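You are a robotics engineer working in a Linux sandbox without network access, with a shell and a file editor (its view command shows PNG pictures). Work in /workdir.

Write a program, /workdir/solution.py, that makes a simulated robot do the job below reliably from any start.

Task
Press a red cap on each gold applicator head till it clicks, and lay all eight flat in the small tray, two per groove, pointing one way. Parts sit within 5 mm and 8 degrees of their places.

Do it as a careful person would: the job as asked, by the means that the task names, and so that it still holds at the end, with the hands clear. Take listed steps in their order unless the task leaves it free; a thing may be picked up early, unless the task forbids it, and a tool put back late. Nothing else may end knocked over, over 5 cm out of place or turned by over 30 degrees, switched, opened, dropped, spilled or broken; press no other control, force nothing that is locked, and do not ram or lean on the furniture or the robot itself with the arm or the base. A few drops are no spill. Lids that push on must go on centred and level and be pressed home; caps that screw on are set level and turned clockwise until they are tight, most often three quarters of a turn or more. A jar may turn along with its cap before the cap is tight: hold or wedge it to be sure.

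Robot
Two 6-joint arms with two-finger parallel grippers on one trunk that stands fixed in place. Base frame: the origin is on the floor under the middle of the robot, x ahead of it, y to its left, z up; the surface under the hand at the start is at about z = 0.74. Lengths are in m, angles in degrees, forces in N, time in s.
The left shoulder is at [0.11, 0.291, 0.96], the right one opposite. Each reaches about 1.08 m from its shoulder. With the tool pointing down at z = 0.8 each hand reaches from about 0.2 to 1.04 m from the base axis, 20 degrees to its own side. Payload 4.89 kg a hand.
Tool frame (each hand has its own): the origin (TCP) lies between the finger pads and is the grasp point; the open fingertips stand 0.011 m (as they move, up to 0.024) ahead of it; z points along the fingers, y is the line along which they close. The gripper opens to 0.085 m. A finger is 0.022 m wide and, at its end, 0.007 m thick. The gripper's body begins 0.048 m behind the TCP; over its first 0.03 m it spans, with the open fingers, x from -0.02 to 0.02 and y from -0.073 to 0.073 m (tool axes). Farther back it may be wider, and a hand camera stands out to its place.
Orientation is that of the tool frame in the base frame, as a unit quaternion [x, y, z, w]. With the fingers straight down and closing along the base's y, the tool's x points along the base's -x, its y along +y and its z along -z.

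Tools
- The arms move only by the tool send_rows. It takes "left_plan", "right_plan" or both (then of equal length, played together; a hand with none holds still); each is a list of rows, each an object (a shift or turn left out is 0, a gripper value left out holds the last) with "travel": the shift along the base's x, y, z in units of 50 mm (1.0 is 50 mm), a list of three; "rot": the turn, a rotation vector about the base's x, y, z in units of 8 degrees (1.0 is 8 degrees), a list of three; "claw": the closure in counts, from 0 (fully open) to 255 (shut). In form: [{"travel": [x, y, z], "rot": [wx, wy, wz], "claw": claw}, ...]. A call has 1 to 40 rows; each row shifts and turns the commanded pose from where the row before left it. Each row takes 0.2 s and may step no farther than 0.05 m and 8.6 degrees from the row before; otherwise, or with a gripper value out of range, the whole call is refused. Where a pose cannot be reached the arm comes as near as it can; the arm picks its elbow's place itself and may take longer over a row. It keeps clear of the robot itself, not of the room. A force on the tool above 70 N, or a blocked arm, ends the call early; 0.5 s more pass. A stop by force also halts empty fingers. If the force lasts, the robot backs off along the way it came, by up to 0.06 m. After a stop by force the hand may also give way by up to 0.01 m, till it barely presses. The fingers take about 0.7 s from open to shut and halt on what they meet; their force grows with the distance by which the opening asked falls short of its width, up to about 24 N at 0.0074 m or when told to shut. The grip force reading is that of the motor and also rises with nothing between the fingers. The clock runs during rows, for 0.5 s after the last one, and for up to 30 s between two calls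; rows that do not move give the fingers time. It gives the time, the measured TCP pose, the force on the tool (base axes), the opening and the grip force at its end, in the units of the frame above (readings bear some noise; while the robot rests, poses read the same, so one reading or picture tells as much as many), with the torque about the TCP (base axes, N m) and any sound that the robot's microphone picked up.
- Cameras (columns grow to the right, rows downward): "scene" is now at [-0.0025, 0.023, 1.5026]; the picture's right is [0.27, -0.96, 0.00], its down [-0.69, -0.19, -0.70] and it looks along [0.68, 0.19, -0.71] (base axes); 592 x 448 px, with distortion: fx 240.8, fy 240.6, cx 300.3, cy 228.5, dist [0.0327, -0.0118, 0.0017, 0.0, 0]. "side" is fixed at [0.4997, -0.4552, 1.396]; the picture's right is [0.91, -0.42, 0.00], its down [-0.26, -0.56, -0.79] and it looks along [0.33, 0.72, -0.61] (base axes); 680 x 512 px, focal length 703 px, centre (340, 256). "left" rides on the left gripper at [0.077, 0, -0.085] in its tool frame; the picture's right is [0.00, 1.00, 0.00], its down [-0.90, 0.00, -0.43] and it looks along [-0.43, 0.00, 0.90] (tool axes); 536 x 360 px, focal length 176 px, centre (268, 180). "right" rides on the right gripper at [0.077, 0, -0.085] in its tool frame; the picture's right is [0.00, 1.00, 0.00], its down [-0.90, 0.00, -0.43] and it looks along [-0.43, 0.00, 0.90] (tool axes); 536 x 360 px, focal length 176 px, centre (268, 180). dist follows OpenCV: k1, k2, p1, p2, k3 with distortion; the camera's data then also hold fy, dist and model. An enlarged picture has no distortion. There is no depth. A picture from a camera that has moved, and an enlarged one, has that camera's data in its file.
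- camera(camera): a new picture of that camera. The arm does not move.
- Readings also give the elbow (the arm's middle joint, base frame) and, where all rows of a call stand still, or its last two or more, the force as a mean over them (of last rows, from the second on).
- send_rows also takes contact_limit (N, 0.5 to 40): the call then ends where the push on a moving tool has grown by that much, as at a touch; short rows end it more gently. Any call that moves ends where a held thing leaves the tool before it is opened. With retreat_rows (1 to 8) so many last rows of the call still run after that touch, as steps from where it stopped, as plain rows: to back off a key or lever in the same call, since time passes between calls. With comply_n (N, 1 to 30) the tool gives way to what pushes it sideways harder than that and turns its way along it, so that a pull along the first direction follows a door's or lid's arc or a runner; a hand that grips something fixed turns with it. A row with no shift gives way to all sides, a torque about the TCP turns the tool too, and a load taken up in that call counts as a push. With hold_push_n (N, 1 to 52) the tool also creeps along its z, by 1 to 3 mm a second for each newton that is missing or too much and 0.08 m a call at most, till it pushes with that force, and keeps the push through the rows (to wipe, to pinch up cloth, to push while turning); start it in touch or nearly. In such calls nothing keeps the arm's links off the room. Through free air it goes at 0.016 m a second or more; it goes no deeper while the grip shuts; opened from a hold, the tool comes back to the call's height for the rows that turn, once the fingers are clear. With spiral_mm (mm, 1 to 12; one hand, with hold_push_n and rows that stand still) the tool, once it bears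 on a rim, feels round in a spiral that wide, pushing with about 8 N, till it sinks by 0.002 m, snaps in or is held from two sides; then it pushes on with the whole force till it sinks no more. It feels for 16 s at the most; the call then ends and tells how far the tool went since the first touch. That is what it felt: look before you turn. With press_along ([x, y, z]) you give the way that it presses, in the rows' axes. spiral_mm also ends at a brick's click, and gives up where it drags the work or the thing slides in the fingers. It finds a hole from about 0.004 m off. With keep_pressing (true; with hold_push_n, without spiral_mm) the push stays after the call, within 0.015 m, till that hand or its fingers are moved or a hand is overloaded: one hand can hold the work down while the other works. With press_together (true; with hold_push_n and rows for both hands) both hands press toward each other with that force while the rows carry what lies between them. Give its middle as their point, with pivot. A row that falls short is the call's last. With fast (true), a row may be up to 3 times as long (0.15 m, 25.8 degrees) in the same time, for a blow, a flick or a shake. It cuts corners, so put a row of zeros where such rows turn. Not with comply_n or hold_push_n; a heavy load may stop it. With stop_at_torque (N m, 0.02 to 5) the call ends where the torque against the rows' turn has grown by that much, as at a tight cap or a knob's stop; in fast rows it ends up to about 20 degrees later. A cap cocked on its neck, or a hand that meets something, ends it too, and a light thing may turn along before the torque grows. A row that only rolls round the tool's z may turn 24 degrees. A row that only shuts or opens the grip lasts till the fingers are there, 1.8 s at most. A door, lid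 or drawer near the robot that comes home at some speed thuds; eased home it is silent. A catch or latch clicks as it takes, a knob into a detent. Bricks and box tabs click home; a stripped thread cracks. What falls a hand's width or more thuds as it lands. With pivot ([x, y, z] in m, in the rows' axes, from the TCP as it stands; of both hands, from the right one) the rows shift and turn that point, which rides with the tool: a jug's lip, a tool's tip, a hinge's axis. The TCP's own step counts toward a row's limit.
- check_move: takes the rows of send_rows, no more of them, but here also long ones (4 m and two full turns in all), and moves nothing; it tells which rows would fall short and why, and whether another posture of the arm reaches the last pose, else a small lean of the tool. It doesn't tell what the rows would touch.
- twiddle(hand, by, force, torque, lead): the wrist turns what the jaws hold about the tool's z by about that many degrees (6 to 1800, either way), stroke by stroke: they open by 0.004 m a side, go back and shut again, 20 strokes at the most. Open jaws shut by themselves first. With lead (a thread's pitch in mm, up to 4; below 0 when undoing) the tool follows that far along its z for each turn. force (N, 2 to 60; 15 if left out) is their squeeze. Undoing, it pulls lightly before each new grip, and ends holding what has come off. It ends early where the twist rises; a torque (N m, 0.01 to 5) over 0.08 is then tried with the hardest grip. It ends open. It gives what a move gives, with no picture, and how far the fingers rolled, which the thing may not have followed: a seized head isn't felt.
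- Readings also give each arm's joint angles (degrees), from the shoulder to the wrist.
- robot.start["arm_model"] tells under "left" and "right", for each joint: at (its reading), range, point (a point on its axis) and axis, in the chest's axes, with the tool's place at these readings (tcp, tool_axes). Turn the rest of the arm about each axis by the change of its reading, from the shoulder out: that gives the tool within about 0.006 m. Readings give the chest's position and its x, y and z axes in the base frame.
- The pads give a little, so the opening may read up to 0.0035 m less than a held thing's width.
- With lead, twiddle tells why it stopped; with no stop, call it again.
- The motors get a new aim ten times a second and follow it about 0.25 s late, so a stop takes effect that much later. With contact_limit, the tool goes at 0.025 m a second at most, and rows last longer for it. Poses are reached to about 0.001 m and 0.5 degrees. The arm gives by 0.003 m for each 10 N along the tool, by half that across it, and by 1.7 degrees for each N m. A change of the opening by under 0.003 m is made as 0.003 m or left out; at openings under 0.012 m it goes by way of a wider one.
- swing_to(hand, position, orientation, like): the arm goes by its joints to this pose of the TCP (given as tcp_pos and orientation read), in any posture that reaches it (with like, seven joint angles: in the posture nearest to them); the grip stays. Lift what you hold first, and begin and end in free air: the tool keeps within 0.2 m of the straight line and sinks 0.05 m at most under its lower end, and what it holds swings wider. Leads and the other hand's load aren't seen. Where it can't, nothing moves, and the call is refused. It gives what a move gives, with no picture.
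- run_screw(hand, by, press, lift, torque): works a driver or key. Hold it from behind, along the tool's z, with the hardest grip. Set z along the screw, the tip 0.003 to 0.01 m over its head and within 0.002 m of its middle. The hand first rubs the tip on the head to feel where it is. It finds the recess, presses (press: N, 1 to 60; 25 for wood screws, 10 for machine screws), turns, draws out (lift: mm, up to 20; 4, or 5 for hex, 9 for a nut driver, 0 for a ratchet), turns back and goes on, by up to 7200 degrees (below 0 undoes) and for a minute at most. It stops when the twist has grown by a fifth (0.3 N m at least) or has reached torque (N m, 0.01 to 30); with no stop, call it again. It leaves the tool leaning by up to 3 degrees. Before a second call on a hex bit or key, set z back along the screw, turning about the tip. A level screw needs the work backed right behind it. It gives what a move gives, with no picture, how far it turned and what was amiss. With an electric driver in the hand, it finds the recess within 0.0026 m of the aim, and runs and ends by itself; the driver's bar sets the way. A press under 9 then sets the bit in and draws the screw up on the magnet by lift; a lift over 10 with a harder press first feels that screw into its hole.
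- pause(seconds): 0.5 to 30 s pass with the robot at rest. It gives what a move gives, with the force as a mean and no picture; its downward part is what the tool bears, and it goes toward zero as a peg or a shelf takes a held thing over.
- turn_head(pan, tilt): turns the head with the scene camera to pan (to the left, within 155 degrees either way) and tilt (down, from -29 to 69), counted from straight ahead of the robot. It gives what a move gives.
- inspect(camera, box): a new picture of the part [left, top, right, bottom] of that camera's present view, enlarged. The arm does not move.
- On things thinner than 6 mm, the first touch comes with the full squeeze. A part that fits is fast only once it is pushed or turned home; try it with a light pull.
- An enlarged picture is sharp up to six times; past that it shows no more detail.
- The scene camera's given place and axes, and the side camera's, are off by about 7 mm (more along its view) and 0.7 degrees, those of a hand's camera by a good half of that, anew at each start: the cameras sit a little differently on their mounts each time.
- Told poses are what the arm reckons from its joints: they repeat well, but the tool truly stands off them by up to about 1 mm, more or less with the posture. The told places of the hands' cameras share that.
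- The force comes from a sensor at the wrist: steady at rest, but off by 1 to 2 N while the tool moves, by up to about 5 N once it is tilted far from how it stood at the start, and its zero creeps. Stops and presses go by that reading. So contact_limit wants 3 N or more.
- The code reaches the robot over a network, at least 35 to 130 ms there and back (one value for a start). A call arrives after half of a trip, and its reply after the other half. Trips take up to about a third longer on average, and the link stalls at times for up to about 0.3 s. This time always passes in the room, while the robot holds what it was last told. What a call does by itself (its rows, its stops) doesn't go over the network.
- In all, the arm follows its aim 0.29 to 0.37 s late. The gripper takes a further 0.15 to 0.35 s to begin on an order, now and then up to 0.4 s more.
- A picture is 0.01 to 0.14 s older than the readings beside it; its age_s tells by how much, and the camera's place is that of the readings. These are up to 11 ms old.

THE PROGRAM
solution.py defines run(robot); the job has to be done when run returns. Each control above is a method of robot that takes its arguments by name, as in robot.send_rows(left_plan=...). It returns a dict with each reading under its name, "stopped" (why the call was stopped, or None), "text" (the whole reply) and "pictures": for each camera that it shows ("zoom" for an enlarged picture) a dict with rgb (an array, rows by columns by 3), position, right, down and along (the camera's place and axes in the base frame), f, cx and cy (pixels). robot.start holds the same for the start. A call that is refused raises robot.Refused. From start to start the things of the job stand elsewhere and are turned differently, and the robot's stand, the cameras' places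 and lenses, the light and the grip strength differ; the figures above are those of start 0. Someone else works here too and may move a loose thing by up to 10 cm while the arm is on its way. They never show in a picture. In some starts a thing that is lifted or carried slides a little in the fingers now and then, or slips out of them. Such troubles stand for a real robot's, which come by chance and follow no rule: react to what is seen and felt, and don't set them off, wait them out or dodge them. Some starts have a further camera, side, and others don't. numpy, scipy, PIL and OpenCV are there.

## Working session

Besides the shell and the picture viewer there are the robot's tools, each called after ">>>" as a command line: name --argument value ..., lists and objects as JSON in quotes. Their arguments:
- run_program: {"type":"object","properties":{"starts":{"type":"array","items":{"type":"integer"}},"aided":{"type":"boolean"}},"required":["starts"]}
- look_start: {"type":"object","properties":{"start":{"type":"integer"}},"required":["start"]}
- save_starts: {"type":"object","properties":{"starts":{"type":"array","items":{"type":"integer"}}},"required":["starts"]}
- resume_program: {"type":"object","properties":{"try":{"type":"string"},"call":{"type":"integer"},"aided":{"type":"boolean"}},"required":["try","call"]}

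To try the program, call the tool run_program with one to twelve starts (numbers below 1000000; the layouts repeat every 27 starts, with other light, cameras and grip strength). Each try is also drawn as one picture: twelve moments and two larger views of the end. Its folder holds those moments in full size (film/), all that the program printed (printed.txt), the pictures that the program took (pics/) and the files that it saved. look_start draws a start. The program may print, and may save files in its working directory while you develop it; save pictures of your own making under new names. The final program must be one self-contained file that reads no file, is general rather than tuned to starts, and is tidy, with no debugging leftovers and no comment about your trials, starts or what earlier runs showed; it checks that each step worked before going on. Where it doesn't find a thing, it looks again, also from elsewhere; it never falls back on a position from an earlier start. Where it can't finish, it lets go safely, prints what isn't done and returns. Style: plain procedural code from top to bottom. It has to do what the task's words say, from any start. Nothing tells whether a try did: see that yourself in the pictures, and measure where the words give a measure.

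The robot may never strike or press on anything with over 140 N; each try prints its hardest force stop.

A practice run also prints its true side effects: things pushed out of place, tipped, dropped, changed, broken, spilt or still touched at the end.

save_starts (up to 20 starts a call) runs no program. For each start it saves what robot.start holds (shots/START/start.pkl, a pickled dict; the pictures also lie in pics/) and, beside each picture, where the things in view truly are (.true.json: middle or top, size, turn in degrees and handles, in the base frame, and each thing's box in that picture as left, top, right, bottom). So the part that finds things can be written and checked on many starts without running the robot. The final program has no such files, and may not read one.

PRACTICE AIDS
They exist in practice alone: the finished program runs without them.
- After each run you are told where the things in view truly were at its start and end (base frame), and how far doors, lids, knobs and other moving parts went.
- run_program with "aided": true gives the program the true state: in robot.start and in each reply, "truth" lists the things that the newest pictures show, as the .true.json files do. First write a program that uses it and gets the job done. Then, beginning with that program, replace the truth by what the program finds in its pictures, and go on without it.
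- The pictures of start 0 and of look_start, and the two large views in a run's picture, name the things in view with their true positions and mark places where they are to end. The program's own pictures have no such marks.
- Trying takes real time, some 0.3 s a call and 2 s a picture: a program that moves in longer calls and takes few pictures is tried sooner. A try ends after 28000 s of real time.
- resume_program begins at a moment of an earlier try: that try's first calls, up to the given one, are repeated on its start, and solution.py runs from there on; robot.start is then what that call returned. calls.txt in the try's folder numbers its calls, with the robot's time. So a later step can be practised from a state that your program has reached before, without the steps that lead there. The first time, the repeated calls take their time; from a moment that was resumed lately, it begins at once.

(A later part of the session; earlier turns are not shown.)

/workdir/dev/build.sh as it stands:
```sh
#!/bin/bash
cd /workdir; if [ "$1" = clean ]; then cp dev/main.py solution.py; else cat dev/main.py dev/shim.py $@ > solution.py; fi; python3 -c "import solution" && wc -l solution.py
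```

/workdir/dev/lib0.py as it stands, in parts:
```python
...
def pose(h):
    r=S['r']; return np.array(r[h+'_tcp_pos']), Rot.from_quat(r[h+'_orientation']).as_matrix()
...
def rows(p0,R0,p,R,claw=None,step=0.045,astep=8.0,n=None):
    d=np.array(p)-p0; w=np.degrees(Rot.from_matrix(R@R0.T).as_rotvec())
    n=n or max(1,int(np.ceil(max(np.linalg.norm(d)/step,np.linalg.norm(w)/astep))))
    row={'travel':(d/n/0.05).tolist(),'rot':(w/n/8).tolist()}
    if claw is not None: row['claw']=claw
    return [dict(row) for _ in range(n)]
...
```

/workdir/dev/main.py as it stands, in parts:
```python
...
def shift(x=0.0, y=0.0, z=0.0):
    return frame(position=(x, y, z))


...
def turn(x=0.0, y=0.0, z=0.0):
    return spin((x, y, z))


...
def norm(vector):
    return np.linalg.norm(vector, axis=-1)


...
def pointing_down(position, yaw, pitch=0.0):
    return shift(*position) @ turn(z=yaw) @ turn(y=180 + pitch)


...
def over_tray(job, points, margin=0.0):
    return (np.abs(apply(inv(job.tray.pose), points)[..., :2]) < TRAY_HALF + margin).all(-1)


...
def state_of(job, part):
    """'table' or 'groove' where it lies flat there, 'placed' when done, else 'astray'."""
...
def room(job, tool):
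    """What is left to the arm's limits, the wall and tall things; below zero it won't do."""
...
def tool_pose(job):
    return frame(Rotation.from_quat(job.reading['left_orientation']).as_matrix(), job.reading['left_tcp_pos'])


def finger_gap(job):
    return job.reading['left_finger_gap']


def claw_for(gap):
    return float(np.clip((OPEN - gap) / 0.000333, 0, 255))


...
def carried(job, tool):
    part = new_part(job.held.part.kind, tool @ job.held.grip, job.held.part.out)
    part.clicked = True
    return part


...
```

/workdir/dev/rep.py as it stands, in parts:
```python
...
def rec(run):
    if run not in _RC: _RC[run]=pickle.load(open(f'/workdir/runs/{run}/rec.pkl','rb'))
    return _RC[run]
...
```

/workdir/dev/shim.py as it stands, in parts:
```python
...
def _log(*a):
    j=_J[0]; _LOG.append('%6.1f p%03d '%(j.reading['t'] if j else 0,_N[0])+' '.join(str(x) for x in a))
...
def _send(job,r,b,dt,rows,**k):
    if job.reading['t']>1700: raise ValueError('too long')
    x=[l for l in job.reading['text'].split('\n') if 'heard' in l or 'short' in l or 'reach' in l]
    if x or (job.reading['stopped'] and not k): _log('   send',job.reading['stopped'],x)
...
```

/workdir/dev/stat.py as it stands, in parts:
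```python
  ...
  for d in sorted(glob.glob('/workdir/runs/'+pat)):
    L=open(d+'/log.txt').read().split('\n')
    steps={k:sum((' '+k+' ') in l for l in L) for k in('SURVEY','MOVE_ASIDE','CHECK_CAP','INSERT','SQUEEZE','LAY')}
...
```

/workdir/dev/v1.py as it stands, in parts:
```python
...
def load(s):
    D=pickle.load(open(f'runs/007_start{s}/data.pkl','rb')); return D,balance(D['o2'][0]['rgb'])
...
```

View /workdir/a.png

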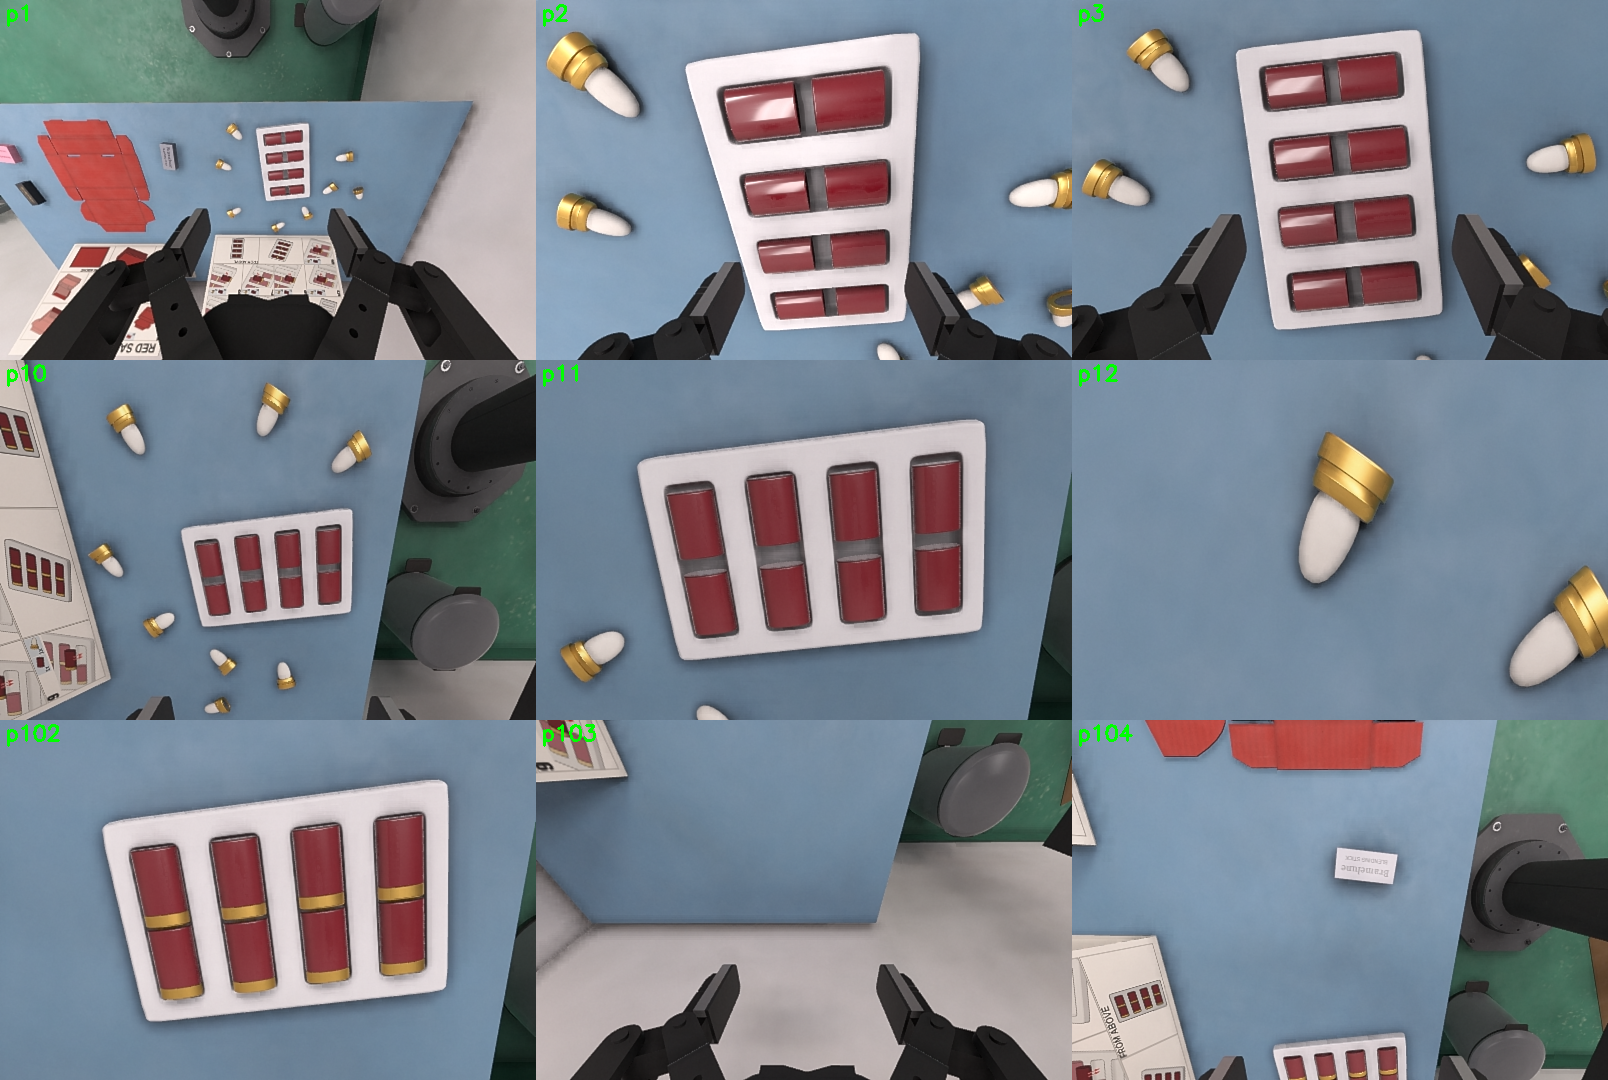

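```bash
cd /workdir/dev; cat > t10.py <<'E'
from rep import *
import re,os
for run in sorted(glob.glob('/workdir/runs/01[1-9]_*')):
    s=int(run.split('start')[1]); name=os.path.basename(run)
    T=[]
    for f in glob.glob(f'/workdir/shots/{s%27}/pics/*.true.json'):
        for t in json.load(open(f))['things']:
            if ('head' in t['name'] or 'tray' in t['name']) and not any(norm(np.subtract(t['centre'],u['centre']))<0.002 for u in T): T.append(t)
    if not os.path.exists(run+'/rec.pkl'): continue
    R=rec(name)
    r=next(r for r in R if r['who']=='examine')
    hs=[p for p in r['parts'] if p.kind=='head']
    d=[min(norm(p.pose[:2,3]-t['centre'][:2]) for t in T if 'head' in t['name'])*1000 for p in hs]
    tr=[t for t in T if 'tray' in t['name']][0]
    L=open(run+'/log.txt').read()
    mv=[norm(np.array(m.split(),float)) for m in re.findall(r'examine head.*moved \[(.*?)\]',L)]
    print(name,len(hs),np.round(d,1),'tray',np.round(norm(r['tray'].pose[:2,3]-tr['centre'][:2])*1000,1),'max moved %.1f'%max(mv))
E
python3 t10.py
```

```text
011_start28 8 [2.4 1.7 1.6 2.  2.  2.5 1.4 1.7] tray 1.6 max moved 1.2
011_start30 8 [0.4 0.4 1.1 0.5 0.4 0.4 0.5 0.5] tray 0.7 max moved 0.7
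011_start31 8 [0.1 1.1 0.7 1.4 0.9 1.  0.4 0.7] tray 0.9 max moved 2.7
011_start33 8 [1.4 0.2 0.8 1.1 1.5 0.9 0.3 1.1] tray 1.0 max moved 1.4
011_start36 8 [0.9 0.5 1.1 0.8 1.  0.5 1.  0.9] tray 0.6 max moved 1.8
011_start37 8 [1.6 1.8 1.  1.5 1.4 1.5 1.5 1.4] tray 1.2 max moved 0.9
011_start39 8 [1.5 1.5 1.2 1.3 0.9 0.4 0.8 1.1] tray 1.2 max moved 1.2
011_start40 8 [1.7 1.6 1.6 1.6 2.  2.3 2.1 1.4] tray 1.5 max moved 1.5
011_start42 8 [0.7 0.6 1.1 0.6 0.7 1.2 0.2 0.6] tray 0.2 max moved 1.0
011_start43 8 [1.8 1.1 1.6 1.2 1.5 2.  1.7 1.7] tray 1.4 max moved 1.0
011_start44 8 [1.3 1.2 0.8 1.8 0.8 1.3 1.1 0.7] tray 1.2 max moved 1.2
011_start45 8 [1.  1.7 1.6 0.8 1.3 1.8 1.8 0.7] tray 1.7 max moved 1.2
012_start1001 8 [0.9 1.3 2.  1.9 2.2 2.  1.9 1.6] tray 1.4 max moved 1.7
012_start108 8 [1.3 1.  7.1 1.2 0.9 0.7 1.  0.6] tray 1.0 max moved 7.4
012_start113 8 [1.8 2.2 1.9 2.2 2.3 1.3 1.9 1.7] tray 1.8 max moved 1.2
012_start116 8 [1.1 0.8 1.3 1.3 0.6 0.4 0.9 1.2] tray 0.5 max moved 1.1
012_start122 8 [1.6 1.1 0.8 0.4 0.8 1.  1.2 1.4] tray 0.3 max moved 3.3
012_start128 8 [2.4 2.3 2.  1.7 1.8 2.1 2.  1.9] tray 1.5 max moved 1.3
012_start129 8 [1.1 0.8 1.5 1.4 0.6 1.2 1.3 0.9] tray 1.2 max moved 1.1
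012_start131 8 [1.2 1.1 1.  1.4 1.8 1.7 1.3 1.5] tray 1.2 max moved 1.0
012_start132 8 [1.6 2.1 2.1 2.1 2.6 2.3 1.8 1.9] tray 1.9 max moved 1.6
012_start133 8 [0.9 1.2 0.9 1.1 1.1 0.9 1.1 0.8] tray 0.9 max moved 1.0
012_start5003 8 [2.5 2.7 3.4 3.5 2.2 3.2 3.9 3. ] tray 2.7 max moved 2.0
012_start77777 8 [0.9 1.3 0.8 2.  0.8 1.2 0.7 1. ] tray 1.5 max moved 1.1
```

```bash
cd /workdir; head -75 runs/012_start108/log.txt | cut -c1-200; grep -n "moved" runs/012_start108/log.txt | grep "examine head" | cut -c1-200
```

```text
   6.3 p001 seek tray[671.7 226.4 740. ] yaw 0.6 up 1.00 out 0.0 err 0.81
  15.2 p001    descend missing 7.6 err [ 0.5 -0.5  7.6] F [0.5, 0.3, 1.0]
  15.2 p001 table 739.6
  39.0 p009 calibrated [2.12, -1.5, 4.8, -0.27, 0.12, -0.17] tray[671.3 230.5 739.6] yaw 1.2 up 1.00 out 0.0 err inf cpu 0.6
  51.6 p018 SURVEY tray[671.4 230.8 739.6] yaw 1.1 up 1.00 out 0.0 err 0.20 wall [  0. 100.] 0.684 {'head': 8, 'cap': 8, 'pair': 0} cpu 3.3
  51.6 p018        cap[699.1 201.8 751.6] yaw -89.0 up 1.00 out 0.0 err 0.11 groove
  51.6 p018        cap[644.9 203.3 751.6] yaw -89.0 up 1.00 out 0.0 err 0.12 groove
  51.6 p018        cap[590.8 203.1 751.6] yaw -88.9 up 1.00 out 0.0 err 0.19 groove
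  51.6 p018        cap[753.  206.  751.6] yaw -89.1 up 1.00 out 0.0 err 0.15 groove
  51.6 p018        cap[589.6 256.5 751.6] yaw -88.7 up 1.00 out 0.0 err 0.18 groove
  51.6 p018        cap[751.9 260.4 751.6] yaw -88.9 up 1.00 out 0.0 err 0.10 groove
  51.6 p018        cap[697.9 259.6 751.6] yaw -88.8 up 1.00 out 0.0 err 0.11 groove
  51.6 p018        cap[643.7 259.4 751.6] yaw -88.5 up 1.00 out 0.0 err 0.10 groove
  51.6 p018        head[716.8  45.3 746.4] yaw -95.6 up 0.99 out 0.0 err 0.15 table
  51.6 p018        head[658.2  82.6 746.4] yaw 101.6 up 0.99 out 0.0 err 0.18 table
  51.6 p018        head[779.9 110.9 746.4] yaw 89.9 up 0.99 out 0.0 err 1.17 table
  51.6 p018        head[591.3 115.  746.4] yaw 72.7 up 0.99 out 0.0 err 0.19 table
  51.6 p018        head[876.2 149.7 746.4] yaw 19.2 up 0.99 out 0.0 err 0.22 table
  51.6 p018        head[835.4 360.4 746.4] yaw 80.7 up 0.99 out 0.0 err 0.35 table
  51.6 p018        head[769.  377.8 746.4] yaw -24.2 up 0.99 out 0.0 err 0.25 table
  51.6 p018        head[599.3 386.5 746.4] yaw 66.4 up 0.99 out 0.0 err 0.20 table
  51.6 p018 MOVE_ASIDE cap[753.  206.  751.6] yaw -89.1 up 1.00 out 0.0 err 0.15 groove
  55.5 p019   examine cap[753.2 205.8 751.6] yaw -88.8 up 1.00 out 0.0 err 0.22 groove moved [ 0.2 -0.3  0. ] 0.3  
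  55.5 p019   grasp cost 16.7 open 47.5 lean [-0.1  5. ] roll 7 room 77 q7 7.1
  58.8 p019    descend missing -0.1 err [-0.1 -0.6 -0.1] F [0.5, 0.6, 0.9]
  61.0 p019    gap asked 36.5 got 42.6 force 19.9
  68.3 p019    descend missing 2.6 err [ 0.1 -0.8  2.6] F [0.4, -0.1, 1.7]
  69.7 p019    gap asked 54.6 got 54.0 force 0.1
  69.7 p019   put cap[844.  228.  748.6] yaw -89.0 up 1.00 out 0.0 err 0.22
  69.7 p019 CHECK_CAP cap[844.  228.  748.6] yaw -89.0 up 1.00 out 0.0 err 0.22 table
  73.9 p020   examine cap[843.7 228.1 748.6] yaw -88.9 up 1.00 out 0.0 err 0.08 table moved [-0.3  0.1  0. ] 0.1 mouth 
  73.9 p020 INSERT head[876.2 149.7 746.4] yaw 19.2 up 0.99 out 0.0 err 0.22 table
  77.9 p021   examine head[876.7 149.6 746.4] yaw 19.3 up 0.99 out 0.0 err 0.11 table moved [ 0.5 -0.1  0. ] 0.1  
  77.9 p021   grasp cost 4.4 open 45.0 lean [-1.7  4.7] roll 29 room 25 q7 28.4
  81.6 p021    descend missing 0.7 err [0.7 0.  0.7] F [-0.2, 0.3, 0.5]
  83.6 p021    gap asked 25.5 got 30.8 force 19.4
  88.2 p022   hold head slide [-0.2 -0.1 -0. ] turn [-0. -0.  0.] errs [0.19, 0.17] 
  93.5 p022    descend missing 4.3 err [-0.5 -0.6  4.3] F [-0.1, -0.2, 0.9]
  98.3 p022    gap asked 40.8 got 39.9 force 0.0
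  98.3 p022 SQUEEZE pair[843.8 226.4 748.6] yaw -88.9 up 1.00 out 4.0 err inf table
 102.5 p023   examine pair[844.4 225.8 748.6] yaw -89.7 up 1.00 out 6.5 err 0.15 table moved [ 0.6 -0.6  0. ] 0.9  
 102.5 p023   grasp cost 0.0 open 70.5 lean [ 0. -0.] roll 5 room 56 q7 5.6
 106.3 p023    descend missing 0.1 err [0.5 0.3 0.1] F [0.6, 0.8, 0.7]
 112.1 p023    send None ['heard: snap']
 112.1 p023    gap asked 0.0 got 50.5 force 33.3
 113.5 p023    gap asked 62.5 got 62.7 force 0.1
 113.5 p023 MOVE_ASIDE cap[751.9 260.4 751.6] yaw -88.9 up 1.00 out 0.0 err 0.10 groove
 115.9 p024   examine cap[752.4 260.3 751.6] yaw -88.8 up 1.00 out 0.0 err 0.34 groove moved [ 0.5 -0.1  0. ] 0.1  
 115.9 p024   grasp cost 6.0 open 56.0 lean [ 0. -0.] roll 3 room 72 q7 3.2
 119.2 p024    descend missing -0.2 err [ 0.  -0.5 -0.2] F [0.3, 0.1, 0.5]
 121.3 p024    gap asked 36.5 got 42.6 force 19.5
 128.5 p024    descend missing 2.7 err [0.3 0.7 2.7] F [-0.1, 0.6, 0.7]
 129.9 p024    gap asked 54.6 got 54.0 force 0.1
 129.9 p024   put cap[688.  384.  748.6] yaw -89.0 up 1.00 out 0.0 err 0.34
 129.9 p024 LAY pair[844.4 225.8 748.6] yaw -89.7 up 1.00 out 0.0 err 0.15 table
 133.7 p025   examine pair[844.6 226.8 748.6] yaw -90.2 up 1.00 out 0.0 err 0.10 table moved [0.2 1.1 0. ] 0.4  
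 133.7 p025   grasp cost 0.0 open 45.0 lean [ 0. -0.] roll 94 room 38 q7 94.7
 137.3 p025    descend missing 0.1 err [-0.   0.5  0.1] F [0.5, 0.5, 0.8]
 138.9 p025    gap asked 25.5 got 30.8 force 19.1
 141.3 p026   tray tray[671.  230.8 739.6] yaw 1.2 up 1.00 out 0.0 err 0.20 moved [-0.4 -0.   0. ] 0.05 
 141.3 p027   hold pair slide [0.3 0.2 0. ] turn [-0. -0. -0.] errs [0.14, 0.12] 
 145.1 p027    descend missing 0.0 err [0.1 0.1 0. ] F [0.2, 0.2, 0.4]
 146.5 p027    gap asked 38.8 got 38.4 force 0.0
 148.0 p028   examine pair[752.8 206.7 751.6] yaw -88.9 up 1.00 out 0.0 err 0.10 placed moved [0.2 0.6 0. ] 0.1  
 148.0 p028 CHECK_CAP cap[688.  384.  748.6] yaw -89.0 up 1.00 out 0.0 err 0.34 table
 150.3 p029   examine cap[688.  385.3 748.6] yaw -89.2 up 1.00 out 0.0 err 0.13 table moved [-0.   1.3  0. ] 0.2 mouth 
 150.3 p029 INSERT head[769.  377.8 746.4] yaw -24.2 up 0.99 out 0.0 err 0.25 table
 153.3 p030   examine head[768.4 377.4 746.4] yaw -24.4 up 0.99 out 0.0 err 0.11 table moved [-0.6 -0.4  0. ] 0.2  
 153.3 p030   grasp cost 0.4 open 45.0 lean [2.1 4.6] roll 148 room 54 q7 148.6
 157.0 p030    descend missing -0.1 err [ 0.3  0.1 -0.1] F [-0.2, 0.6, 0.7]
 158.4 p030    gap asked 25.5 got 31.2 force 18.9
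 161.9 p031   hold head slide [-0.5  0.3 -0. ] turn [ 0. -0. -0.] errs [0.11, 0.1] 
 161.9 p032   examine cap[687.6 385.3 748.6] yaw -89.2 up 1.00 out 0.0 err 0.09 table moved [-0.3 -0.1  0. ] 0.0 mouth 
 167.2 p032    descend missing 4.8 err [0.4 0.3 4.8] F [0.4, 0.8, 0.6]
 172.2 p032    gap asked 40.8 got 40.7 force 0.1
33:  77.9 p021   examine head[876.7 149.6 746.4] yaw 19.3 up 0.99 out 0.0 err 0.11 table moved [ 0.5 -0.1  0. ] 0.1  
68: 153.3 p030   examine head[768.4 377.4 746.4] yaw -24.4 up 0.99 out 0.0 err 0.11 table moved [-0.6 -0.4  0. ] 0.2  
105: 235.7 p040   examine head[780.1 118.3 746.4] yaw 89.3 up 0.99 out 0.0 err 0.12 table moved [0.2 7.4 0. ] 0.6  
141: 316.6 p050   examine head[598.5 385.5 746.4] yaw 66.4 up 0.99 out 0.0 err 0.12 table moved [-0.8 -1.1  0. ] 0.0  
178: 402.8 p060   examine head[717.4  44.8 746.4] yaw -95.6 up 0.99 out 0.0 err 0.11 table moved [ 0.6 -0.5  0. ] 0.0  
214: 483.7 p070   examine head[835.5 360.6 746.4] yaw 78.8 up 0.99 out 0.0 err 0.13 table moved [0.  0.2 0. ] 1.9  
250: 565.5 p080   examine head[658.5  82.1 746.4] yaw 101.4 up 0.99 out 0.0 err 0.12 table moved [ 0.3 -0.5  0. ] 0.2  
287: 653.0 p090   examine head[591.4 114.3 746.4] yaw 72.7 up 0.99 out 0.0 err 0.13 table moved [ 0.1 -0.7  0. ] 0.0  
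```

```bash
cd /workdir/dev; sed -i "s/job.reading\['t'\]>1700/job.reading['t']>2600/" shim.py
cat > faults.py <<'E'

# ======== practice faults ========
_R=[None]; _F=dict(drop=0,move=0,tray=0,slide=0)
_MAX=dict(drop=4,move=2,tray=1,slide=2)
def _rng(job):
    if _R[0] is None: _R[0]=np.random.default_rng(int(job.robot.start['pictures']['left']['rgb'].sum()))
    return _R[0]
def _roll(job,k,p):
    if _F[k]<_MAX[k] and _rng(job).random()<p:
        _F[k]+=1; return True
_send0=send
def send(job,rows,**o):
    if job.held and not o and len(rows)>4 and _roll(job,'drop',0.16):
        n=int(_rng(job).integers(1,len(rows)))
        _send0(job,rows[:n])
        _log('FAULT drop',job.held.part.kind,'at',carried(job,tool_pose(job)).pose[:3,3]*1000,'over tray' if over_tray(job,tool_pose(job)[:3,3],0.015) else '')
        job.reading=job.robot.send_rows(left_plan=[{'claw':claw_for(finger_gap(job)+0.008)}])
        job.reading=job.robot.send_rows(left_plan=[{},{},{'claw':claw_for(job.held.asked)},{},{},{},{}])
        if finger_gap(job)<job.held.asked+0.001: return _send0(job,[{}])
        _log('   (caught again)')
        return _send0(job,rows[n:])
    return _send0(job,rows,**o)
def _jolt(job,p,lo,hi,yaw):
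    r=_rng(job); a=r.uniform(0,2*np.pi); d=r.uniform(lo,hi)
    M=shift(d*np.cos(a),d*np.sin(a))@shift(*p[:3,3])@turn(z=r.uniform(-yaw,yaw))@shift(*-p[:3,3])
    return M,d
_approach0=approach
def approach(job,part,purpose,then=()):
    if state_of(job,part)=='table' and _roll(job,'move',0.07):
        M,d=_jolt(job,part.pose,0.005,0.1,40)
        old=part.pose; part.pose=M@old
        if state_of(job,part)=='table' and room(job,pointing_down(part.pose[:3,3]+(0,0,0.02),0))>0: _log('FAULT move',part.kind,'by %.0f'%(d*1000))
        else: part.pose=old; _F['move']-=1
    return _approach0(job,part,purpose,then)
_next0=next_step
def next_step(job):
    if _roll(job,'tray',0.04):
        M,d=_jolt(job,job.tray.pose,0.01,0.1,15)
        for p in job.parts:
            if over_tray(job,p.pose[:3,3]): p.pose=M@p.pose
        job.tray.pose=M@job.tray.pose
        _log('FAULT tray by %.0f'%(d*1000))
    return _next0(job)
_take0=take
def take(job,part,grasp,tol):
    _take0(job,part,grasp,tol)
    if _roll(job,'slide',0.08):
        r=_rng(job); x=r.uniform(-0.007,0.007); z=r.uniform(-0.002,0.002); a=r.uniform(-8,8)
        job.held.grip=shift(x,0,z)@turn(y=a)@job.held.grip
        _log('FAULT slide',part.kind,'%.1f %.1f %.1f'%(x*1000,z*1000,a))
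E
./build.sh dev/faults.py
```

```text
1365 solution.py
```

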